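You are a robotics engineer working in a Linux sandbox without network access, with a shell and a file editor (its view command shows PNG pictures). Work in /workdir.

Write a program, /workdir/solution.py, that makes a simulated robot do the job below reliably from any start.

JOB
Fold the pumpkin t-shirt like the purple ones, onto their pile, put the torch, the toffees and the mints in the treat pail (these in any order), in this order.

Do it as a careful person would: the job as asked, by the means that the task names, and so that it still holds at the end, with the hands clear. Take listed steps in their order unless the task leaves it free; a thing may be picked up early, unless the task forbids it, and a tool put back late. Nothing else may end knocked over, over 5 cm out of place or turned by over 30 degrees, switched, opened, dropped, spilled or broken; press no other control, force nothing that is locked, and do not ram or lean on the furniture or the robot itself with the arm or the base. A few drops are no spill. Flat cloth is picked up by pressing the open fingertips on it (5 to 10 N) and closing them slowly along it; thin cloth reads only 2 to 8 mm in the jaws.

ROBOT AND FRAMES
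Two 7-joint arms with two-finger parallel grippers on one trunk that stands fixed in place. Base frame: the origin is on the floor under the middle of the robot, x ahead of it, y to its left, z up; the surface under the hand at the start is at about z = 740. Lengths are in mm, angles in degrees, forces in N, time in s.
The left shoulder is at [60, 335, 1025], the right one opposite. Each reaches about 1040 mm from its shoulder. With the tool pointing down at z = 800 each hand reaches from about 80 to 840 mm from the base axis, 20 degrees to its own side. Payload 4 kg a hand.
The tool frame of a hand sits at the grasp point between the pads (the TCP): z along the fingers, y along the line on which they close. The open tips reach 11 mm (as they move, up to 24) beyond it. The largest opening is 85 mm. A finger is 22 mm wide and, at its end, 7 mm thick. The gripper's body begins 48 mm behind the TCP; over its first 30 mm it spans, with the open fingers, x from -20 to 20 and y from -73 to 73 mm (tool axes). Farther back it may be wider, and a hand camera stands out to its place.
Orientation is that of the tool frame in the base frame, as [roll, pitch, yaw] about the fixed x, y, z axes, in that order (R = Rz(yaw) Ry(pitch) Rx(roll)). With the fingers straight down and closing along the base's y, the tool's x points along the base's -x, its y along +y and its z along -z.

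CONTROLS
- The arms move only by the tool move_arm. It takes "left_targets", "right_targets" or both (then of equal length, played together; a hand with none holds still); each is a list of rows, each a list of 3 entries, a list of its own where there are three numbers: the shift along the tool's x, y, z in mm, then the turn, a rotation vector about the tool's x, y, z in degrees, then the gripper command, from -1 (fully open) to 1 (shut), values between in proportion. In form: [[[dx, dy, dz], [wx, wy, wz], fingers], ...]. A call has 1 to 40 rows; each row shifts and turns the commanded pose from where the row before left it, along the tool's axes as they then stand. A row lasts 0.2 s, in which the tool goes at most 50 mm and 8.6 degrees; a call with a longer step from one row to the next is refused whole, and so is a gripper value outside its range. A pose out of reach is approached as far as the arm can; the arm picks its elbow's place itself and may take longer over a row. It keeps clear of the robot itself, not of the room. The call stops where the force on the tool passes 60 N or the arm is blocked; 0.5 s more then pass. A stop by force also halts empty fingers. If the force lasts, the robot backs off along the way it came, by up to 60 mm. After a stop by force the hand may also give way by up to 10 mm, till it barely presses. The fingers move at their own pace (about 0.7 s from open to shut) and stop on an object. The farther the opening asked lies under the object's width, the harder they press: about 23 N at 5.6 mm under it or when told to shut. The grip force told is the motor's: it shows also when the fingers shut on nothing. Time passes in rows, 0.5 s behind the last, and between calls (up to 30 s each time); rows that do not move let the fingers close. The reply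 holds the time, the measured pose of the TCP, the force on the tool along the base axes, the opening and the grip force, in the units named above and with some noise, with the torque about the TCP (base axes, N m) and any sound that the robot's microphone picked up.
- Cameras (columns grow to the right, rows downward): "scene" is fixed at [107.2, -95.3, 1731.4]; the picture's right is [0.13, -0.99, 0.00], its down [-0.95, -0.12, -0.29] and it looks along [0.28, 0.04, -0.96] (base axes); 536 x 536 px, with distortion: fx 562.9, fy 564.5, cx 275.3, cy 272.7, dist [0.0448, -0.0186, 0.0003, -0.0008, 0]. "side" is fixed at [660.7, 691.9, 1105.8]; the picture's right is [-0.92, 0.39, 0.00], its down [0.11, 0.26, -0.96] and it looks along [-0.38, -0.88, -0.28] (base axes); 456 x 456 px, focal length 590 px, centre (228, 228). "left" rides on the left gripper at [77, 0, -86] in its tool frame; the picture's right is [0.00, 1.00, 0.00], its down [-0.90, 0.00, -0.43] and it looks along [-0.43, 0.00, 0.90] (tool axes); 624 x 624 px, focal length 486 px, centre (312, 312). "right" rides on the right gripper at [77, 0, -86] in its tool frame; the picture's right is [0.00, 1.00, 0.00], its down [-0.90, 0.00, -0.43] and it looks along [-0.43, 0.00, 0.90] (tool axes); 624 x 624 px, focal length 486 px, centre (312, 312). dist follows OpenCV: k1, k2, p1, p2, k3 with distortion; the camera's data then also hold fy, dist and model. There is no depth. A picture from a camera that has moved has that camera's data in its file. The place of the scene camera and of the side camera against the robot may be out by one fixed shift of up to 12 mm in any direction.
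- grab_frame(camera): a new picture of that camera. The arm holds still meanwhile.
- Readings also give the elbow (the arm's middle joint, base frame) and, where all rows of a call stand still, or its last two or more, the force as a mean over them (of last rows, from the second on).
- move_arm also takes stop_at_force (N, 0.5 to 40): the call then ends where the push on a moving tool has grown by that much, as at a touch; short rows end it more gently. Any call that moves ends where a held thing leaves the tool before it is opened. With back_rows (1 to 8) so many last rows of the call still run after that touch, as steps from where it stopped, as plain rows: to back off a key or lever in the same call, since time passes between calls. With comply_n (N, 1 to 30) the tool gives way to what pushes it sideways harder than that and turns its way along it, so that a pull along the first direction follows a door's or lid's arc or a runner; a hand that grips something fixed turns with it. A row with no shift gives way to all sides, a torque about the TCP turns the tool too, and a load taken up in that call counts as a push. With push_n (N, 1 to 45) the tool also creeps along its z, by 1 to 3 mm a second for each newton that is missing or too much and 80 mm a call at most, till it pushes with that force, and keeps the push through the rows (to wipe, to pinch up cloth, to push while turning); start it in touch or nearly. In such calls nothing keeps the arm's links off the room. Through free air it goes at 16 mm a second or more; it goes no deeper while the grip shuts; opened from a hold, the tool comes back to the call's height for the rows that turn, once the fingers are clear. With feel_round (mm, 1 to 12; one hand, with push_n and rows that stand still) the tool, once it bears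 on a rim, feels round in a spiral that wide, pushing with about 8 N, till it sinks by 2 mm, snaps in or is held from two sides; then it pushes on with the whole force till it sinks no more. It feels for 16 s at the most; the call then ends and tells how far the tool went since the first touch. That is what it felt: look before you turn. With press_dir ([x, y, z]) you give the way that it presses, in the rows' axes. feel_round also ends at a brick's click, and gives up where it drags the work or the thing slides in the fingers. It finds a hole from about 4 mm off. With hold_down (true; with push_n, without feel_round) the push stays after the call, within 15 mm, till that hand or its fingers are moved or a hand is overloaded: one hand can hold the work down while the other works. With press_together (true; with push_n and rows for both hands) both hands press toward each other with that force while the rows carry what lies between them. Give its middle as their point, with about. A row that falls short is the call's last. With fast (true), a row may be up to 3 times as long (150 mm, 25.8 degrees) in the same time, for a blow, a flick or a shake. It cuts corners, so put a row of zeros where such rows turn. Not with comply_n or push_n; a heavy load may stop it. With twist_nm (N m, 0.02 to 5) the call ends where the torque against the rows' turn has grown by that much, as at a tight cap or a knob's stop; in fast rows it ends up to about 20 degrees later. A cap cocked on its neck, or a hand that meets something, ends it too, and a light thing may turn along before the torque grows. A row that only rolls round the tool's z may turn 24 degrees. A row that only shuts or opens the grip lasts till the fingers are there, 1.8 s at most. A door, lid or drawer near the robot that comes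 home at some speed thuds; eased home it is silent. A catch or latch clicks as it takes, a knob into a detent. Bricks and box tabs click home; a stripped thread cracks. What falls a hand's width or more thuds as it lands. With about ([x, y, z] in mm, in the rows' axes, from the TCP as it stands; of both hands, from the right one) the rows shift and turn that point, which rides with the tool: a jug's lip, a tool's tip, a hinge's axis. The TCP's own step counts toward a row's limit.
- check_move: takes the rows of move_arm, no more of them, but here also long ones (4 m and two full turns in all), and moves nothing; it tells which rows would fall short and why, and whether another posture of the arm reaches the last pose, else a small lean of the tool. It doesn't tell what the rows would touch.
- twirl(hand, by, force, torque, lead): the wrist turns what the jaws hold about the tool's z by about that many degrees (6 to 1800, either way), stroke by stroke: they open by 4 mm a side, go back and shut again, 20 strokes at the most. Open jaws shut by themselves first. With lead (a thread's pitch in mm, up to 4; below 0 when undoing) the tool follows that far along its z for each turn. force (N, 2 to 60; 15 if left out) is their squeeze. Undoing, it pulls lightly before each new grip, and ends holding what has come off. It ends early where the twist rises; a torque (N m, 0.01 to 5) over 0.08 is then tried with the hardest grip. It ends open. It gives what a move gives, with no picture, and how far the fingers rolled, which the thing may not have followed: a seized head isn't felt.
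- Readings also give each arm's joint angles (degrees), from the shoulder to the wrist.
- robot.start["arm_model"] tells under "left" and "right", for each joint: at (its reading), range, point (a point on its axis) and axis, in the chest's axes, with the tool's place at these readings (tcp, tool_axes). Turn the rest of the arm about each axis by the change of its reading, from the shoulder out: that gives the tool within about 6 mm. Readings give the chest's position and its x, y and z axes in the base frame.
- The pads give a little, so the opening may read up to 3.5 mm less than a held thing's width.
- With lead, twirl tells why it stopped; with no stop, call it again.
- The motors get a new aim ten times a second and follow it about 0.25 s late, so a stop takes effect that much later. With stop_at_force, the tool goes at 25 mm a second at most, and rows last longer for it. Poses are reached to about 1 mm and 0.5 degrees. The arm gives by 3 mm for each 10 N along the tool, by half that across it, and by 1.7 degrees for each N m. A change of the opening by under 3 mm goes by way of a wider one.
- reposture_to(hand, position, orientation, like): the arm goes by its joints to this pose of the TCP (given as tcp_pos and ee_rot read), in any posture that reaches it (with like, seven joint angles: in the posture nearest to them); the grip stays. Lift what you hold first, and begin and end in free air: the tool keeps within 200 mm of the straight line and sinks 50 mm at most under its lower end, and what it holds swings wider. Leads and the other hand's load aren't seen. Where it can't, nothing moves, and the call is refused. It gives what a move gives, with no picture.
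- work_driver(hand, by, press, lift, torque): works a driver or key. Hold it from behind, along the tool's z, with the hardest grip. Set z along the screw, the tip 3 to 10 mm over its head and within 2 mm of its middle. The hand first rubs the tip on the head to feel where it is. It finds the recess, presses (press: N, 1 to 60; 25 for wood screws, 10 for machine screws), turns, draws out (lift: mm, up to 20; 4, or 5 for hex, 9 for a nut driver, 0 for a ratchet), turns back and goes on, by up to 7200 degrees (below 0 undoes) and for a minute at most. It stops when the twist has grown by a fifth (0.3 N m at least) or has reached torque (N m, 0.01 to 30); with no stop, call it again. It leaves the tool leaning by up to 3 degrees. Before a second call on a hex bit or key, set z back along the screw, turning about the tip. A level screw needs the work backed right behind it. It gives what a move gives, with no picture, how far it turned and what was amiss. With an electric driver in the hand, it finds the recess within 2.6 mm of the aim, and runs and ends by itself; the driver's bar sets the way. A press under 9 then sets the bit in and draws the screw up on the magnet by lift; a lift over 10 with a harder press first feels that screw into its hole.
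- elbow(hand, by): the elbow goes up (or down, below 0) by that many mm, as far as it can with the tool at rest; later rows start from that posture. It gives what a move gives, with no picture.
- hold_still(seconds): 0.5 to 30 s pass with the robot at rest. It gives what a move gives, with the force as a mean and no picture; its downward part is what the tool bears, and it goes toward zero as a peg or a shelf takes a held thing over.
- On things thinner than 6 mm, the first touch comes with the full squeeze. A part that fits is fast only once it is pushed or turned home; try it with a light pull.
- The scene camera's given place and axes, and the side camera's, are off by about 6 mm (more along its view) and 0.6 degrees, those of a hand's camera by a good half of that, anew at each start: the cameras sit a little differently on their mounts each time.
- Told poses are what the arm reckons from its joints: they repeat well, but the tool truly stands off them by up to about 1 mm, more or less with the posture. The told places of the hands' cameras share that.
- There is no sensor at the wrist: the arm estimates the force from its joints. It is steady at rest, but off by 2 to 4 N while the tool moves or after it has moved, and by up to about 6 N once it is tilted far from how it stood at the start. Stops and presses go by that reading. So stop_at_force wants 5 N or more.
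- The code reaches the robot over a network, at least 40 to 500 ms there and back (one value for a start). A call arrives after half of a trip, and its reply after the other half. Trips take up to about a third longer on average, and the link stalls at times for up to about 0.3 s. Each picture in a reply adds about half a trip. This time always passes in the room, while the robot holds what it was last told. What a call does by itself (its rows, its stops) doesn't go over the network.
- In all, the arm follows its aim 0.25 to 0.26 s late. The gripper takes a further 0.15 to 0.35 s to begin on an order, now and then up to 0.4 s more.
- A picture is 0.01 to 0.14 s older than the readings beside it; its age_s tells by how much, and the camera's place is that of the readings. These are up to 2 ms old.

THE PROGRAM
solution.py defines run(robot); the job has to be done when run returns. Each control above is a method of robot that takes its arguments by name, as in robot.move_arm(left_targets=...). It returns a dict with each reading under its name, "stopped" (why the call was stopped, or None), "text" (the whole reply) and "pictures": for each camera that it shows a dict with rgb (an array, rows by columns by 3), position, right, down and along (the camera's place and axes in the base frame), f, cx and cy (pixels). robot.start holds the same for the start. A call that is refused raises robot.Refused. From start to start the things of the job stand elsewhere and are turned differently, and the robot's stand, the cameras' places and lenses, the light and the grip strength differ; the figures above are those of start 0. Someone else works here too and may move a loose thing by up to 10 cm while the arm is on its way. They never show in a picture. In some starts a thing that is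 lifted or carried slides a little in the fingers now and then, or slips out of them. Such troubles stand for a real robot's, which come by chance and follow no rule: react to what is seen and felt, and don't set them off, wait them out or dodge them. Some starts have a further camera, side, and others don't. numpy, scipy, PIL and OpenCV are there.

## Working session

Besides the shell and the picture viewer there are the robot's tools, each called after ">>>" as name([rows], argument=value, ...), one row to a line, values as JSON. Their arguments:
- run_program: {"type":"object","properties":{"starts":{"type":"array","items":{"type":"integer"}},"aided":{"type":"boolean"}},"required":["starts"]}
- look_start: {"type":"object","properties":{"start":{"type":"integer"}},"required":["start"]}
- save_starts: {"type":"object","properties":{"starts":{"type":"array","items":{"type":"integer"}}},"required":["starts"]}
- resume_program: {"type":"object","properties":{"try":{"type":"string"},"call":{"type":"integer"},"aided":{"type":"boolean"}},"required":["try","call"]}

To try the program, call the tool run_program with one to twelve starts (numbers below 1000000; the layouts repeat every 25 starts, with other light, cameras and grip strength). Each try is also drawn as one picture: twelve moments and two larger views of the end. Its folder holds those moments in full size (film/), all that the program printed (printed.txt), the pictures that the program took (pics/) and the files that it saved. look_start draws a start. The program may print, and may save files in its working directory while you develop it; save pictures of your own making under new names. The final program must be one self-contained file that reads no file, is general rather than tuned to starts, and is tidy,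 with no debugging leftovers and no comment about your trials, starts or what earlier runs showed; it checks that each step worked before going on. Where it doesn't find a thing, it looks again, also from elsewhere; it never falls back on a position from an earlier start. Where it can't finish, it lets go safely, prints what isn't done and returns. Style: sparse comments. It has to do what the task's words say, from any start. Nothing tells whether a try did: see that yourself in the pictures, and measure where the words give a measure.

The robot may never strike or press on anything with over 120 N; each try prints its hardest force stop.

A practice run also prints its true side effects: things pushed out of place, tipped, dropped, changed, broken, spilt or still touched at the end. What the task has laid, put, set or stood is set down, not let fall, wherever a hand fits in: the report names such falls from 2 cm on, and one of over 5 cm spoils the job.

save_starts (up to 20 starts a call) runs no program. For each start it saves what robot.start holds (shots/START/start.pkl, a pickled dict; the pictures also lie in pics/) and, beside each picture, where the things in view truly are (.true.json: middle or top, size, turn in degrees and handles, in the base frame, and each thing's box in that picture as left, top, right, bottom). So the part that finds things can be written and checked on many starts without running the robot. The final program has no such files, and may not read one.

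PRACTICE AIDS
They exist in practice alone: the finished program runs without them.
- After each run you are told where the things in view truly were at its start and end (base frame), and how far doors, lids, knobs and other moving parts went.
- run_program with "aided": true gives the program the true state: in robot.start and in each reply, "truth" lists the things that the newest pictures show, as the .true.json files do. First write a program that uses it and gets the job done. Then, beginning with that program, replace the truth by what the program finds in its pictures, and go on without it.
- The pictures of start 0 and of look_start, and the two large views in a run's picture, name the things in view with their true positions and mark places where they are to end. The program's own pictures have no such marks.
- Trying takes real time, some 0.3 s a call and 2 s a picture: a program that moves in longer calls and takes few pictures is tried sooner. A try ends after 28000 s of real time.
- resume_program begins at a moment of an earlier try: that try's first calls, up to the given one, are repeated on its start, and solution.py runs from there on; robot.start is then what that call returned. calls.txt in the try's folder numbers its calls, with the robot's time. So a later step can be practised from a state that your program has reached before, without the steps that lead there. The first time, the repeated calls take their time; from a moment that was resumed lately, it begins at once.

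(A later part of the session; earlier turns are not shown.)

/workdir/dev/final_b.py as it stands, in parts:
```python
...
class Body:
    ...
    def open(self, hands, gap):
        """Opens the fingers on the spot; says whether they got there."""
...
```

```bash
cd /workdir; cat dev/p4_shirt*
```

```text
# ---------------------------------------------------------------- the shirt's outline

# A flat shirt: how far its top edge lies behind the collar's peaks, by distance from its middle.
TOP_EDGE = ([0, 25, 42, 52, 68, 90, 130], [13, 11, 4, -1, 13, 24, 41])
FLAT_AREA, FLAT_LENGTH = 149000.0, 447.0
FOLDED = vec(229, 189)
CLOTH, PILE_TOP = TABLE + 2.0, TABLE + PILE_HEIGHT
# The height of the hand that draws the folded shirt, by the way it has still to go.
ALONG_TABLE = ([0, 15], [12, 22])
ONTO_PILE = ([0, 15, 55, 110, 200, 300], [55, 67, 102, 122, 122, 22])
Packet = namedtuple("Packet", "frame size cloth")


def cuff_of(outline):
    """A frame on the heap's clearest cuff, a straight stretch between two sharp corners."""
    found = []
    for angle in range(0, 360, 2):
        frame = Frame(outline[0], angle)
        o = frame.local(outline)
        edge, band = (o[o[:, 1] < o[:, 1].min() + depth, 0] for depth in (8, 24))
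        length = 2 * len(np.unique(edge // 2))
        found.append((min(length, 90) - 2 * (np.ptp(band) - length), Frame(frame.world(edge.min(), o[:, 1].min() + 2), angle)))
    return max(found, key=lambda f: f[0])[1]


def edge_at(o, across, toward):
    """The outline's point at this second coordinate, on the edge that faces `toward`."""
    return furthest(o[abs(o[:, 1] - across) < 2.5], toward)


def side_between(o, first, last, side):
    """How far the outline reaches to this side between two first coordinates."""
    return furthest(o[(o[:, 0] > first) & (o[:, 0] < last)], side * 90)[1]


def collar_of(outline):
    """A frame at the collar of a shirt laid out away from the robot, with its first axis toward the hem."""
    frame = Frame(outline.mean(0), 0.0)
    for _ in range(3):
        o = frame.local(outline)
        along = o[:, 0].max() - np.arange(50, 155, 5)
        slope, offset = np.polyfit(along, [side_between(o, s - 2, s + 2, 1) + side_between(o, s - 2, s + 2, -1) for s in along], 1) / 2
        frame = Frame(frame.world(0, offset), np.clip(frame.angle + math.degrees(math.atan(slope)), -35, 35))
    o = frame.local(outline)
    peaks = np.array([furthest(o, 180 + side * 13) for side in (1, -1)])
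    plain = 55 < norm(peaks[0] - peaks[1]) < 125 and abs(peaks[:, 1].mean()) < 50
    collar = peaks.mean(0) if plain else vec(o[:, 0].min(), 0)
    hem = np.mean([furthest(o, side * 45) for side in (1, -1)], 0)
    return Frame(frame.world(collar), frame.angle + heading(hem - collar))


def hem_corners(o):
    return [furthest(o, side * 48) for side in (1, -1)]


def unevenness(frame, cloth):
    """How much the shirt's outline differs from that of one that lies flat and face down."""
    o = frame.local(cloth.outline)
    across = np.arange(-120, 121, 4)
    top = np.array([o[abs(o[:, 1] - t) < 2, 0].min(initial=200.0) for t in across]) - np.interp(abs(across), *TOP_EDGE)
    shoulders = np.std(top - np.polyfit(across, top, 1)[0] * across)
    sleeves = min(o[:, 1].max(), -o[:, 1].min())
    flaws = [(FLAT_AREA - cloth.area) / 1000, 2 * (shoulders - 4), (200 - sleeves) / 3, (FLAT_LENGTH - 7 - o[:, 0].max()) / 2,
             (290 - norm(np.subtract(*hem_corners(o)))) / 2, (cloth.printed - 150) / 10]
    return sum(max(flaw, 0.0) for flaw in flaws)


def packet_of(cloth):
    middle, _, angle = cv2.minAreaRect(cloth.outline.astype(np.float32))
    frame = Frame(vec(middle), wrap(angle, 90))
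    return Packet(frame, np.ptp(frame.local(cloth.outline), axis=0), cloth)


# ---------------------------------------------------------------- folding

def pinch_pose(hand, point, yaw, tilt=0.0, z=CLOTH):
    """A pose that puts both fingertips on the point: it leans only across the closing line."""
    for turn in (0, 12, -12, 24, -24, 36, -36):
        try:
            return within_reach(hand, pose(vec(point, z), yaw + turn, unit(yaw + turn) * tilt), yaw + turn, 55.0)
        except Failed:
            continue
    raise Failed(f"the {hand} hand cannot reach the shirt")


class Shirt:
    """Spreads the shirt face down with its collar at `area`, folds it and draws it onto the pile."""

    def __init__(self, room, area):
        self.room, self.body = room, room.body
        self.x, self.y = area

    def look(self, z=CLOTH):
        """Looks down on the work area with both hands' cameras."""
        body, centre, cloth = self.body, vec(self.x + 220, self.y), None
        body.rise(HANDS, OVERHEAD)
        for height in (480, 540, 560):
            body.travel({h: look_pose(h, centre + (0, SIDE[h] * 110), height, -SIDE[h] * 90) for h in HANDS})
            cloth = cloth_in([body.picture(h) for h in HANDS], centre, z)
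            if cloth and (abs(cloth.outline - centre) < (0.58 * height, 330)).all():
                break
            if cloth:
                centre = (cloth.outline.min(0) + cloth.outline.max(0)) / 2
        if not cloth:
            raise Failed("the shirt is not in view")
        return cloth

    def look_at(self, place, z):
        self.room.use("right")
        self.body.rise(["right"], OVERHEAD)
        self.body.travel({"right": look_pose("right", place, 430, above=5)})
        return cloth_in([self.body.picture("right")], place, z, 260)

    def approach(self, at, opening, in_turn=False, crossing=None):
        """Brings the hands over their spots, a crossing one from its own side; says whether they got there."""
        hover = {h: within_reach(h, p.but(tip=vec(p.tip[:2] - 70 * (h == crossing) * unit(p.yaw), OVERHEAD), gap=opening))
                 for h, p in at.items()}
        try:
            if not in_turn:
                self.body.travel(hover)
            for hand in hover if in_turn else ():
                self.body.travel({hand: hover[hand]})
                self.body.keep_elbow_out(hand)
        except Failed:
            return False
        return True

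    def pinch(self, at, middle, opening, tries=4, **how):
        """Presses the open fingertips on the cloth and shuts them along it; an empty hand tries again nearer the middle."""
        if not self.approach(at, opening, **how):
            return False
        body, empty = self.body, list(at)
        for again in range(tries):
            wide = opening + 4 * again
            spots = {h: at[h].but(gap=wide).moved(3.5 * again * unit(heading(middle - at[h].tip[:2])), 0) for h in empty}

            def pressed(gap):
                corners = {h: 7 * unit(norm(p.lean))[1] + 4 * (1 - unit(norm(p.lean))[0]) for h, p in spots.items()}
                return {h: p.but(gap=gap).moved(0, 0, corners[h] - 4.6 - again + tip_reach(gap) - TIP) for h, p in spots.items()}
            over, near = ({h: p.moved(0, 0, z) for h, p in spots.items()} for z in (30 if again else 60, 8))
            if body.move(over, near, {**pressed(wide), "rows": 2}, pressed(0.0), pressed(0.0)):
                empty = [h for h in empty if not 1.75 < body.gap(h) < 25.0]
            if not empty:
                return True
            body.move({h: body.aim[h].moved(0, 0, 10) for h in empty})
            body.open(empty, wide)
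        self.release(list(at), opening)
        return False

    def release(self, hands, gap, back=0.0):
        body = self.body
        body.open(hands, gap)
        away = {h: body.aim[h].but(tip=body.aim[h].tip - back * body.aim[h].axis()) for h in hands}
        body.move(away, {h: within_reach(h, p.moved(0, 0, 80)) for h, p in away.items()})

    def heap_grips(self):
        """Finds the heap, and the tips of the two sleeves that stick out of it."""
        room = self.room
        for _ in range(4):
            cloth = self.look_at(room.heap, CLOTH + 1) if room.heap is not None else None
            if not cloth:
                room.survey()
                continue
            before, room.heap = room.heap, (cloth.outline.min(0) + cloth.outline.max(0)) / 2
            if norm(room.heap - before) < 60:
                break
        else:
            raise Failed("the shirt cannot be found")
        cuff = cuff_of(cloth.outline)
        inward = cuff.angle + 90
        grips = [(cuff.world(21, 14), inward, 20.0, CLOTH + 0.5),
                 (furthest(cloth.outline, inward + 5) + 7 * unit(inward + 135), inward + 45, 0.0, CLOTH)]
        grips.sort(key=lambda grip: grip[0] @ unit(115))
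        return {h: pinch_pose(h, point, wrap(yaw, 180), tilt, z) for h, (point, yaw, tilt, z) in zip(("right", "left"), grips)}

    def lay(self, half, yaw, *stations):
        """Carries the hanging shirt through stations (ahead of the collar's place, height, lean), and lets go."""
        def both(ahead, z, lean):
            return {h: within_reach(h, pose((self.x + ahead, self.y + SIDE[h] * half, TABLE + z), -SIDE[h] * yaw,
                                            (lean, -SIDE[h] * yaw / 6)), 0) for h in HANDS}
        lifted = {h: within_reach(h, self.body.aim[h].moved(0, 0, 80)) for h in HANDS}
        self.body.move(lifted, *(both(*station) for station in stations[:2]))
        self.body.move(*(both(*station) for station in stations[2:]))
        self.release(HANDS, 30.0)

    def lay_by_sleeves(self, at, middle, half):
        """Hangs the shirt from its sleeves, and draws it out over the table with the hem trailing."""
        if not self.pinch(at, middle, 40.0, in_turn=True):
            return False
        self.lay(half, 0, (125, 420, 30), (-20, 420, 20), (-10, 380, 20), (370, 80, 20), (390, 10, 10))
        return True

    def lay_by_hem(self, frame, outline):
        """Hangs the shirt from the corners of its hem, and turns it over while it lays it out."""
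        o = frame.local(outline)
        spots = [frame.world(edge_at(o, corner[1] - side * 12, 0) - (7, 0)) for side, corner in zip((1, -1), hem_corners(o))]
        at = {h: pinch_pose(h, p, -SIDE[h] * 85, 12.0, CLOTH + 0.5) for h, p in zip(HANDS, spots[::-1])}
        if not self.pinch(at, outline.mean(0), 35.0):
            return False
        half = max(norm(self.body.aim["left"].tip - self.body.aim["right"].tip) / 2 + 10, 100.0)
        self.lay(half, 85, (100, 465, 20), (-100, 465, 20), (-60, 390, 20), (60, 350, 20), (375, 65, 5), (436, 12, 0))
        return True

    def spread(self, sleeve_hangs):
        """Hangs the shirt by its sleeves and by its hem in turn, until it lies flat and face down."""
        for turn in range(16):
            cloth = self.look()
            middle = cloth.outline.mean(0)
            frame = Frame(vec(cloth.outline[:, 0].max(), middle[1]), 180.0) if sleeve_hangs else collar_of(cloth.outline)
            o = frame.local(cloth.outline)
            if sleeve_hangs:
                hem = np.subtract(*hem_corners(o))
                if sleeve_hangs > 1 or 270 < norm(hem) < 335 and abs(hem[0]) < 110 and o[:, 0].max() > 280:
                    if self.lay_by_hem(frame, cloth.outline):
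                        sleeve_hangs = 0
                    continue
            elif unevenness(frame, cloth) < 6.0 + 1.5 * turn:
                return frame, cloth.outline
            cuffs = [frame.world(furthest(o[o[:, 0] < 200], side * 105) + (3, -side * 6)) for side in (1, -1)]
            at = {h: pinch_pose(h, p, wrap(frame.angle, 180)) for h, p in zip(HANDS, sorted(cuffs, key=lambda p: -p[1]))}
            if self.lay_by_sleeves(at, middle, np.clip(norm(np.subtract(*cuffs)) / 2 - 5, 100, 215)):
                sleeve_hangs += 1
        raise Failed("the shirt does not come to lie flat")

    def fold_side(self, frame, outline, side, lean_across, hem_edge, top_edge):
        """One hand takes the hem's corner and the other the sleeve; both swing over the crease."""
        o = frame.local(outline)
        corner = edge_at(o, furthest(o, side * 45)[1] - side * 19, 0) - (5, 0)
        cuff = furthest(o[o[:, 0] < 200], side * 112) - (0, side * 4)
        crossed = side * frame.world(corner)[1] > 60
        far, near = HANDS[::side if crossed else -side]
        across = frame.angle - SIDE[near] * 90
        # For each hand: its spot, its yaw, its first lean and its last.
        parts = {far: (corner, frame.angle, 15.0, 30 * unit(frame.angle + side * 90)),
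                 near: (cuff, across, lean_across * crossed, 45 * unit(across))}
        at = {h: pinch_pose(h, frame.world(spot), yaw, tilt) for h, (spot, yaw, tilt, _) in parts.items() if side * spot[1] > 108}
        if len(at) == 1:
            self.room.use(*at)
        if not at or not self.pinch(at, outline.mean(0), 30.0, in_turn=True, crossing=near if crossed else None):
            return
        # A turned-up cuff unrolls from a thin pinch, and stays rolled in a thick one.
        turned_up = side * side_between(o, 150, 170, side) < 197
        sleeve = np.interp(self.body.gap(near), (2.1, 3.2), (194, 145)) if turned_up else 167
        ends = {far: 2 * hem_edge + 6 - side * corner[1], near: 2 * top_edge - min(sleeve, side * cuff[1] + 10)}
        legs = []
        for angle in range(30, 181, 30):
            legs.append({})
            for hand, p in at.items():
                (along, start), _, _, lean = parts[hand]
                flap = (side * start - 4 - min(ends[hand], 66)) / 2
                c, s = flap * unit(angle)
                tip = vec(frame.world(along, start - side * (4 + flap - c)), CLOTH + 2 + 0.6 * s + 14 * min(angle / 90, 1))
                legs[-1][hand] = within_reach(hand, p.but(tip=tip, lean=p.lean + (lean - p.lean) * angle / 180))
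        self.body.move(*legs, step=30.0)
        self.release(list(at), 28.0, back=25.0)

    def fold_half(self, frame, outline, depth):
        """Swings the shoulders over onto the hem, and leaves the lower half a little proud on the right."""
        o = frame.local(outline)
        end = np.median([edge_at(o, t, 0)[0] for t in range(-60, 61, 20)])
        first = o[:, 0].min()
        top, hem = ([side_between(o, *part, SIDE[h]) for h in HANDS] for part in ((first + 30, first + 80), (end - 80, end - 20)))
        shift, crease = np.mean(hem) - np.mean(top), (first + end) / 2 - 5
        shift += np.clip(hem[1] - top[1] + 4 - shift, 0, 10)
        half = np.clip(np.ptp(top) / 2 - 20, 56, 64)
        spots = {h: edge_at(o, np.mean(top) + SIDE[h] * half, 180) + (depth, 0) for h in HANDS}
        at = {h: pinch_pose(h, frame.world(p), frame.angle - SIDE[h] * 100, 27.0, CLOTH + 2.5) for h, p in spots.items()}
        if not self.pinch(at, outline.mean(0), 24.0 + 1.5 * depth, tries=1):
            return
        legs = []
        for angle in (20, 45, 70, 95, 120, 145, 165, 180):
            legs.append({})
            for hand, (along, across) in spots.items():
                c, s = (crease - along) * unit(angle)
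                tip = vec(frame.world(crease - c, across + (shift + SIDE[hand] * 3) * angle / 180),
                          CLOTH + 4 + 0.75 * s + 16 * min(angle / 90, 1))
                legs[-1][hand] = within_reach(hand, at[hand].but(tip=tip), frame.angle)
        self.body.move(*legs, step=40.0)
        self.release(HANDS, 26.0, back=25.0)

    def fold_sides(self, frame, outline):
        """Folds the right side in, and then the left one so that the width comes right."""
        edges = (89.0, 81.0)
        for side in (-1, 1):
            for lean_across in (25.0, 32.0, 40.0):
                self.fold_side(frame, outline, side, lean_across, *edges)
                outline = self.look(CLOTH + 2).outline
                o = frame.local(outline)
                if max(side * o[:, 1]) < 125:
                    break
            else:
                break
            edges = np.clip([171 + side_between(o, 340, 420, side), 170 + side_between(o, 60, 140, side)], (76, 80), 92)
        return outline

    def fold(self):
        """Folds both sides in and the top half over, or spreads the shirt anew; returns where the folded shirt lies."""
        if not any(self.lay_by_sleeves(self.heap_grips(), self.room.heap, 205.0) for _ in range(3)):
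            raise Failed("the shirt cannot be picked up")
        self.room.heap = None
        for again in range(3):
            frame, outline = self.spread(sleeve_hangs=0 if again else 1)
            outline = self.fold_sides(frame, outline)
            if not 145 < np.ptp(frame.local(outline)[:, 1]) < 210 + 15 * again:
                continue
            for depth in (14, 16, 13, 18, 15, 12):
                self.fold_half(frame, outline, depth)
                outline = self.look(CLOTH + 3).outline
                if np.ptp(frame.local(outline)[:, 0]) < 330:
                    return outline.mean(0)
        raise Failed("the shirt does not stay folded")

    def holds_both_halves(self, held, outward):
        """Lifts the gripped edge a little: the grip has to stay thick, with no cloth left on the table below it."""
        self.body.move({"right": within_reach("right", held.moved(-25 * unit(outward), 45))}, step=20.0)
        pic = self.body.picture("right")
        below = [vec(Frame(held.tip[:2], outward).world(*p), CLOTH + 2) for p in itertools.product((2, -1, -4), (-6, 0, 6))]
        u, v = np.clip(project(pic, below), 0, len(pic["rgb"]) - 1).astype(int).T
        return self.body.gap("right") > 3.2 and colours(pic)["shirt"][v, u].mean() < 0.3

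    def tow(self, packet, goal, edge, level, heights, scoop, opening=46.0, check=False):
        """Draws the folded shirt to the goal by one edge; to scoop, one fingertip pins it while the other closes in."""
        body, hand = self.body, "right"
        here, there = (Frame(f.origin, f.angle + edge) for f in (packet.frame, goal))
        rim = edge_at(here.local(packet.cloth.outline), 0, 0)[0]
        way = azimuth(hand, there.origin)
        yaw = way + wrap(here.angle + 90 - way, 180)
        last = within_reach(hand, pose(vec(there.world(rim, 0), level + 30), yaw), yaw)
        at = pinch_pose(hand, here.world(rim + 14 - opening / 2, 0), yaw, last.lean @ unit(yaw), level)
        at = at.moved(0, 0, 6 * unit(norm(at.lean))[1]).but(lean=at.lean - 10 * unit(here.angle))

        def closed(gap):
            return at.opened(gap).moved(scoop * (gap - opening) / 2 * unit(here.angle), 0.09 * gap - 2 if scoop else 3)
        start, legs = closed(9).but(gap=0.0), []
        end = there.world(here.local(start.tip[:2]) + (9 * scoop, 0))
        finish, span = start.but(tip=vec(end, level), yaw=start.yaw + there.angle - here.angle), norm(end - start.tip[:2])
        for rest in [max(span - 15, span / 2)] + [r for r in heights[0][::-1] if r < max(span - 20, 1)]:
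            p = start.toward(finish, 1 - rest / span)
            legs.append({hand: within_reach(hand, p.but(tip=vec(p.tip[:2], TABLE + np.interp(rest, *heights))))})
        body.travel({hand: within_reach(hand, at.but(tip=vec(at.tip[:2], OVERHEAD), gap=opening))})
        body.move(*({hand: closed(opening).moved(0, 0, z), "rows": 2} for z in (30, 0)),
                  *({hand: closed(gap)} for gap in np.arange(opening - 8, 11, -8)), {hand: start, "rows": 3})
        held = 2.0 < body.gap(hand) < 30.0
        if held and check and not self.holds_both_halves(start, here.angle):
            held = False
            body.move({hand: start.moved(-4 * unit(here.angle), 12)}, step=20.0)
        if held:
            body.move(*legs, step=20.0)
        body.move({hand: body.aim[hand].but(gap=30.0).moved(10 * scoop * unit(there.angle), 0), "rows": 2})
        self.release([hand], 30.0, back=25.0)
        return held

    def packet_near(self, place, level):
        for _ in range(4):
            cloth = self.look_at(place, level + 10)
            if not cloth:
                self.room.survey()
                place, self.room.heap = place if self.room.heap is None else self.room.heap, None
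            elif norm(cloth.outline.mean(0) - place) < 70:
                return packet_of(cloth)
            else:
                place = cloth.outline.mean(0)
        raise Failed("the folded shirt cannot be found")

    def pile_up(self, place):
        """Draws the folded shirt in line with the pile, then sideways onto it; says whether it lies neatly there."""
        misses = 0
        for _ in range(8):
            pile = self.room.locate("pile", "right")
            goal, packet = Frame(pile.place, wrap(pile.turn, 180)), self.packet_near(place, TABLE)
            line = goal._replace(angle=round(goal.angle, -1))
            ahead, aside = line.local(packet.frame.origin)
            opening = min(46.0 + 16 * misses, 78.0)
            if aside > 300 and not -25 < ahead < 45:
                place = line.world(10, aside)
                misses += not self.tow(packet, line._replace(origin=place), 180 * (ahead > 0), TABLE, ALONG_TABLE, ahead < 0, opening)
                continue
            misses += not self.tow(packet, goal._replace(origin=goal.world(-3, 0)), -90, TABLE, ONTO_PILE, True, opening, misses < 3)
            place = self.body.aim["right"].tip[:2] + (0, 80)
            if norm(place - goal.origin) < 190:
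                return self.square_up(place, goal)
        raise Failed("the shirt does not get onto the pile")

    def square_up(self, place, goal):
        """Corrects the folded shirt's place on the pile, whose top may have slid a little with it."""
        for again in range(3):
            packet = self.packet_near(place, PILE_TOP)
            slid = np.percentile(goal.local(packet.cloth.purple)[:, 1], 1) + 92 if len(packet.cloth.purple) > 400 else 0.0
            aim = Frame(goal.world(2, 0.7 * np.clip(slid, -25, 0)), goal.angle)
            o, off, place = aim.local(packet.cloth.outline), aim.local(packet.frame.origin), aim.origin
            edges, size = abs(vec(o.max(0) - FOLDED / 2, o.min(0) + FOLDED / 2)).max(), abs(packet.size - FOLDED).max()
            if edges < 21 or abs(off).max() < 9 or size > 60 or again == 2:
                break
            try:
                self.tow(packet, aim, round(heading(-off) / 90) * 90, PILE_TOP + 7, ONTO_PILE, scoop=True)
            except Failed:
                break
        return max(edges, size) <= 25
```

```bash
cd /workdir; python3 -c "
from PIL import Image
fs=['186_left','187_right','188_scene','190_left','193_left','195_left']
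W=Image.new('RGB',(624*3,624*2))
for i,f in enumerate(fs):
    W.paste(Image.open(f'runs/035_start2182/pics/{f}.png').resize((624,624)),(624*(i%3),624*(i//3)))
W.save('viz/m1.png')
"; sed -n 140,160p runs/033_start2182/calls.txt | cut -c1-260; cut -c1-250 runs/034_start2182/log.txt | head -60; cat dev/t_arms.py
```

```text
140 308.4 s move_arm
141 311.2 s move_arm
142 313.4 s move_arm
143 314.6 s move_arm
144 318.7 s move_arm
145 319.0 s grab_frame
146 319.6 s grab_frame
147 323.0 s move_arm
148 326.3 s move_arm
149 328.0 s move_arm
150 329.3 s move_arm
151 330.7 s move_arm
152 332.2 s move_arm
153 333.8 s move_arm
154 335.9 s move_arm
155 336.3 s grab_frame
156 336.8 s grab_frame
157 339.4 s move_arm
158 342.7 s move_arm
159 346.9 s move_arm
160 353.1 s move_arm
clock: 326.3
left_tcp_pos: [383.9, 55.5, 769.5]
left_ee_rot: [-178.8, -27.2, -99.2]
left_wrist_force: [1.5, -0.9, 11.8]
left_ft_torque: [0.1, -0.17, 0.2]
left_finger_gap: 2.8
left_grasp_force: 23.0
left_joint angles: [-10.8, 52.7, -47.6, 121.2, 44.4, 13.7, 35.6]
left_elbow: [384.0, 399.9, 1284.1]
right_tcp_pos: [392.2, -85.0, 769.7]
right_ee_rot: [179.2, -27.5, 101.9]
right_wrist_force: [2.2, -2.2, 12.3]
right_ft_torque: [0.2, -0.14, -0.06]
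right_finger_gap: 3.5
right_grasp_force: 24.0
right_joint angles: [-22.0, 60.7, -59.7, 119.7, 57.5, 25.8, 31.2]
right_elbow: [395.0, -474.1, 1235.1]
left joints allow a turn about the tool's z of: [170.0, -320.0]
right joints allow a turn about the tool's z of: [320.0, -160.0]
chest position: [-0.1, 0.0, 1024.9]
chest axes: [[1.0, 0.0, 0.0003], [0.0, 1.0, 0.0], [-0.0003, 0.0, 1.0]]
None
#1 pic 1 left 
#2 pic 2 right 
#3 [328.4 817s]  l:[379,47,752] y-99 l[-4,-27] F[0.6,-1.4,0.3] g2.8 j[-12,53,-49,121,44,16,36] r:[388,-75,752] y102 l[-5,27] F[0.4,-0.6,-0.8] g3.1 j[-22,60,-61,120,56,27,32] 
clock: 328.4
left_tcp_pos: [380.9, 57.4, 773.4]
left_ee_rot: [-179.6, -27.0, -98.8]
left_wrist_force: [0.6, -1.4, 0.3]
left_ft_torque: [0.27, 0.1, 0.08]
left_finger_gap: 2.8
left_grasp_force: 24.0
left_joint angles: [-11.7, 52.6, -49.0, 121.1, 43.5, 15.5, 35.9]
left_elbow: [383.0, 403.9, 1284.0]
right_tcp_pos: [389.7, -86.1, 773.8]
right_ee_rot: [179.9, -27.3, 101.6]
right_wrist_force: [0.4, -0.6, -0.8]
right_ft_torque: [0.06, 0.01, -0.13]
right_finger_gap: 3.1
right_grasp_force: 24.0
right_joint angles: [-22.3, 60.5, -60.8, 119.6, 56.3, 27.2, 31.6]
right_elbow: [393.2, -476.0, 1236.9]
left joints allow a turn about the tool's z of: [170.0, -320.0]
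right joints allow a turn about the tool's z of: [320.0, -160.0]
chest position: [0.1, 0.0, 1024.9]
chest axes: [[1.0, 0.0, 0.0], [0.0, 1.0, 0.0], [0.0, 0.0, 1.0]]
#4 pic 3 left 
#5 [331.4 838s] open l:[379,47,752] y-99 l[-4,-27] F[1.3,-1.3,-0.8] g44.8 j[-12,53,-49,121,44,16,36] r:[388,-75,753] y102 l[-6,27] F[0.4,-1.4,0.4] g44.8 j[-22,60,-61,119,56,28,32] 
#6 pic 4 left 
#7 [333.6 850s] rise l:[382,46,904] y-99 l[-4,-27] F[-1.0,-0.3,-2.1] g44.8 j[-26,42,-75,113,28,41,42] r:[389,-73,904] y102 l[-5,26] F[0.7,0.2,-1.3] g44.8 j[-32,51,-84,112,37,49,38] 
#8 [335.9 852s]  l:[382,46,904] y-99 l[-4,-27] F[-0.5,1.0,-1.4] g85.0 j[-26,43,-75,113,28,41,42] 
0.0
#9 pic 5 left 
#10 [340.0 856s]  l:[382,46,904] y-99 l[-4,-27] F[0.2,0.0,-1.6] g0.0 j[-26,43,-75,113,28,41,42] 
18.5
#11 pic 6 left 
#12 [343.9 861s]  l:[382,46,904] y-99 l[-4,-27] F[-0.5,-1.2,-0.9] g85.0 j[-26,43,-75,113,28,41,42] 
0.1
#13 pic 7 left 
import glob,re,pickle,sys,numpy as np
from scipy.spatial.transform import Rotation as Rot
AM=pickle.load(open(sorted(glob.glob('/workdir/shots/*/start.pkl'))[0],'rb'))['arm_model']
def fk(h,q):
    m=AM[h]; P=np.array(m['point']+[m['tcp'],list(np.array(m['tcp'])+np.array(m['tool_axes']).T@np.array([77,0,-100]) if False else np.array(m['tcp'])+np.array([77,0,-100])@np.array(m['tool_axes']))],float); A=np.array(m['axis'],float)
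    for i in range(7):
        R=Rot.from_rotvec(A[i]*np.radians(q[i]-m['at'][i])); P[i+1:]=P[i]+R.apply(P[i+1:]-P[i])
        if i<6: A[i+1:]=R.apply(A[i+1:])
    return P+[0,0,1025]
def links(P): 
    t=np.linspace(0,1,15)[:,None]
    return {'upper':P[1]+t*(P[3]-P[1]),'fore':P[3]+t*(P[5]-P[3]),'wrist':P[5]+t*(P[6]-P[5]),'hand':P[6]+t*(P[7]-P[6]),'cam':P[8][None]}
def dist(ql,qr):
    a,b=links(fk('left',ql)),links(fk('right',qr))
    return sorted((np.linalg.norm(a[i][:,None]-b[j],axis=-1).min(),i,j) for i in a for j in b)
if __name__=='__main__':
  out=[]
  for r in sorted(glob.glob('/workdir/runs/0[23][0-9]_start*')):
    try: L=open(r+'/log.txt').read().splitlines()
    except: continue
    q={};pos={}
    for l in L:
        if not l.startswith('#'): continue
        ms=re.findall(r' ([lr]):(\[[^]]*\]) (y\S+) (l\[[^]]*\]) F\[[^]]*\] g\S+ j(\[[^]]*\])',l)
        for h,p,y,ln,j in ms: q[h]=eval(j); pos[h]=p+y+ln
        if len(q)==2 and ms:
            d=dist(q['l'],q['r']); meet='meet the other' in l
            out.append((d[0][0],meet,r.split('/')[-1],l.split()[0],l.split('] ')[1].split()[0][:30],d[0][1:],pos['l'],pos['r'],q['l'],q['r']))
  out.sort(key=lambda o:o[0])
  for o in out[:45]: print(f'{o[0]:.0f}',*o[1:])
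  print('meets:',[(round(o[0]),o[2],o[3],o[4],o[5]) for o in out if o[1]])
```

View /workdir/viz/m1.png

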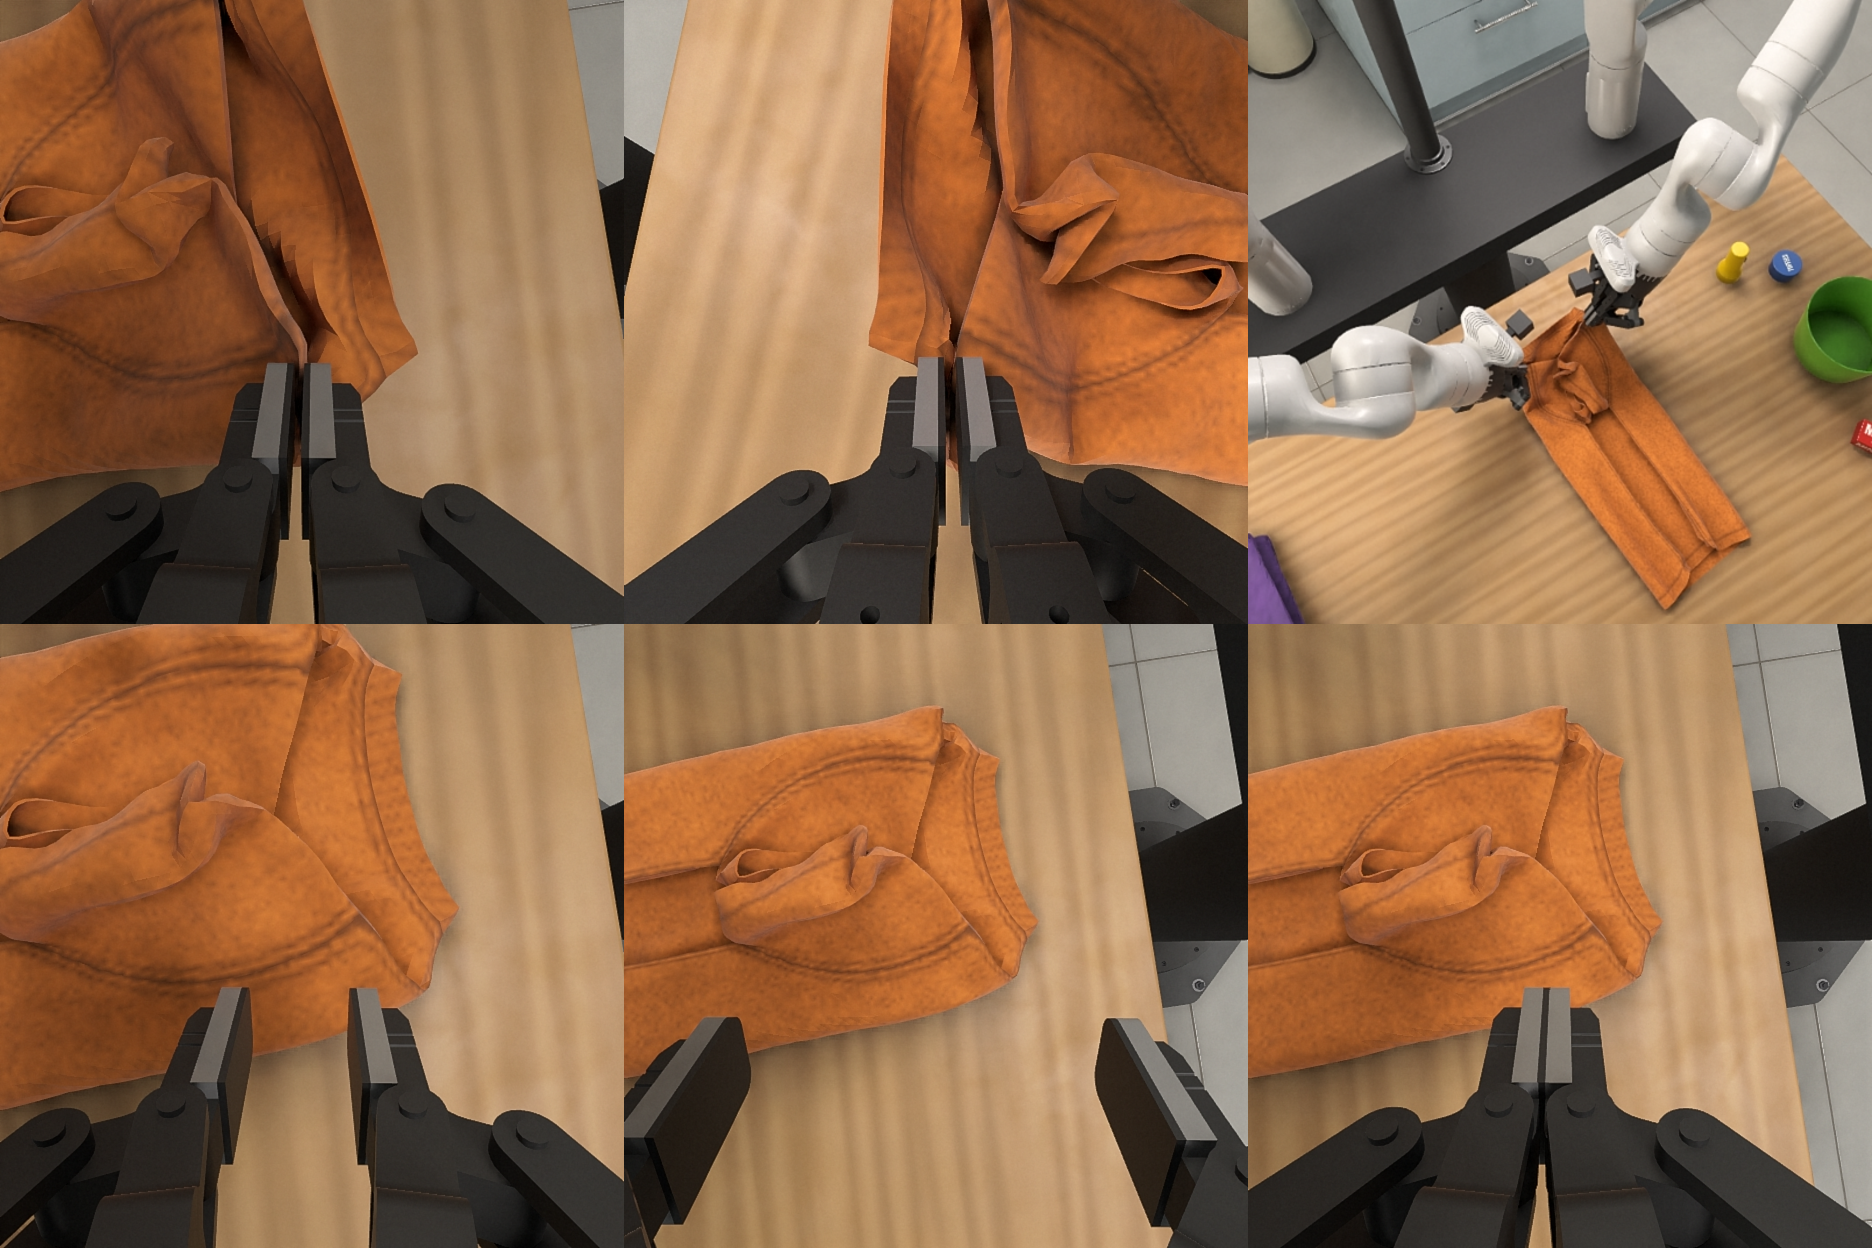

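```bash
cd /workdir; sed -n 153,200p runs/033_start2182/calls.txt | tr '\n' ';'; echo; ls runs/033_start2182/pics/*.png | sed 's/.*\///' | tr '\n' ' '; cat runs/033_start2182/printed.txt | tail; ls runs/033_start2182; cat dev/p5_run*
```

```text
153 333.8 s move_arm;154 335.9 s move_arm;155 336.3 s grab_frame;156 336.8 s grab_frame;157 339.4 s move_arm;158 342.7 s move_arm;159 346.9 s move_arm;160 353.1 s move_arm;161 354.6 s move_arm;162 356.0 s move_arm;163 357.5 s move_arm;164 359.5 s move_arm;165 362.6 s move_arm;166 362.9 s grab_frame;167 363.4 s grab_frame;168 367.6 s move_arm;169 372.1 s move_arm;170 372.4 s grab_frame;171 378.3 s reposture_to;172 379.4 s move_arm;173 379.7 s grab_frame;174 382.8 s move_arm;175 386.8 s move_arm;176 389.6 s move_arm;177 391.5 s move_arm;178 393.2 s move_arm;179 394.6 s move_arm;180 396.0 s move_arm;181 400.3 s move_arm;182 400.6 s grab_frame;183 404.4 s reposture_to;184 405.4 s move_arm;185 405.8 s grab_frame;186 408.2 s move_arm;187 416.7 s move_arm;188 418.3 s move_arm;189 418.6 s grab_frame;190 427.1 s move_arm;191 428.4 s move_arm;192 429.8 s move_arm;193 431.4 s move_arm;194 432.6 s move_arm;195 434.9 s move_arm;196 435.2 s grab_frame;197 438.6 s reposture_to;198 439.7 s move_arm;199 444.6 s reposture_to;200 445.6 s move_arm;
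000_left.png 000_right.png 000_scene.png 000_side.png 005_left.png 006_right.png 009_left.png 010_right.png 011_scene.png 015_left.png 018_left.png 022_left.png 035_left.png 039_left.png 049_left.png 052_left.png 054_left.png 069_left.png 072_left.png 085_left.png 087_left.png 089_left.png 100_left.png 105_right.png 119_left.png 120_right.png 131_left.png 132_right.png 144_left.png 145_right.png 156_left.png 157_right.png 167_left.png 168_right.png 179_left.png 180_right.png 190_left.png 191_right.png 202_left.png 203_right.png 207_right.png 210_right.png 220_right.png 223_right.png 228_right.png 235_right.png 241_left.png 243_left.png 257_left.png 259_left.png 261_left.png 275_left.png 277_left.png 279_left.png 293_left.png 295_left.png 297_left.png 311_left.png 313_left.png 315_left.png 328_left.png 330_left.png 332_left.png Not done: putting the toffees in the pail, putting the mints in the pail, putting the torch in the pail, putting the pail back; the pail cannot be moved.
calls.txt
film
film.png
pics
printed.txt
solution.py


# ---------------------------------------------------------------- the job

def stand_clear(room):
    """Sets down whatever the hands hold, and takes them away."""
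    body = room.body
    for hand in HANDS:
        try:
            if body.aim[hand].gap == 0 and body.gap(hand) > 1.0:
                body.move({hand: within_reach(hand, body.aim[hand].but(tip=vec(body.aim[hand].tip[:2], TABLE + 8)))}, stop_at_force=7.0)
                room.let_go(hand, min(body.gap(hand) + 20.0, OPEN))
            room.use(HANDS[hand == "left"])
        except (Failed, body.robot.Refused):
            continue


def run(robot):
    room = Room(Body(robot))
    undone = ["folding the shirt onto its pile"] + [f"putting the {name} in the pail" for name in TREATS]
    try:
        room.survey()
        area = room.work_area()
        room.make_room(area[1])
        shirt = Shirt(room, area)
        if not shirt.pile_up(shirt.fold()):
            print("Not done: the shirt lies on its pile, but over 25 mm off the pile's size or edges.")
        undone.pop(0)
        room.ready_pail()
        for name in TREATS:
            room.put_in_pail(name)
            undone.pop(0)
    except (Failed, robot.Refused) as reason:
        if room.pail_home is not None:
            undone.append("putting the pail back")
        print(f"Not done: {', '.join(undone)}; {reason}.")
    stand_clear(room)
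```

```bash
cd /workdir; grep -n grab runs/033_start2182/calls.txt | cut -d: -f2 | tr '\n' ';'; python3 -c "
from PIL import Image, ImageDraw
fs=['144_left','156_left','167_left','179_left','190_left','202_left','145_right','157_right','168_right','180_right','191_right','203_right']
S=330
W=Image.new('RGB',(S*6,S*2))
for i,f in enumerate(fs):
    im=Image.open(f'runs/033_start2182/pics/{f}.png').resize((S,S)); ImageDraw.Draw(im).text((4,4),f,fill=(255,255,255))
    W.paste(im,(S*(i%6),S*(i//6)))
W.save('viz/m1.png')
"
```

```text
4 8.8 s grab_frame;5 9.5 s grab_frame;7 13.9 s grab_frame;8 14.5 s grab_frame;9 15.2 s grab_frame;12 22.1 s grab_frame;15 25.9 s grab_frame;18 30.3 s grab_frame;28 47.0 s grab_frame;31 52.7 s grab_frame;39 67.0 s grab_frame;41 69.0 s grab_frame;43 72.3 s grab_frame;54 97.9 s grab_frame;56 101.6 s grab_frame;66 122.6 s grab_frame;68 125.1 s grab_frame;70 127.9 s grab_frame;79 145.4 s grab_frame;83 153.6 s grab_frame;94 186.2 s grab_frame;95 186.8 s grab_frame;104 210.4 s grab_frame;105 210.9 s grab_frame;115 238.2 s grab_frame;116 238.8 s grab_frame;125 261.6 s grab_frame;126 262.1 s grab_frame;135 289.2 s grab_frame;136 289.8 s grab_frame;145 319.0 s grab_frame;146 319.6 s grab_frame;155 336.3 s grab_frame;156 336.8 s grab_frame;166 362.9 s grab_frame;167 363.4 s grab_frame;170 372.4 s grab_frame;173 379.7 s grab_frame;182 400.6 s grab_frame;185 405.8 s grab_frame;189 418.6 s grab_frame;196 435.2 s grab_frame;201 445.9 s grab_frame;203 448.5 s grab_frame;215 511.6 s grab_frame;217 513.9 s grab_frame;219 516.5 s grab_frame;231 583.9 s grab_frame;233 586.0 s grab_frame;235 588.7 s grab_frame;247 656.2 s grab_frame;249 658.4 s grab_frame;251 660.9 s grab_frame;263 729.1 s grab_frame;265 731.2 s grab_frame;267 733.8 s grab_frame;279 801.3 s grab_frame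;281 803.4 s grab_frame;283 806.3 s grab_frame;
```

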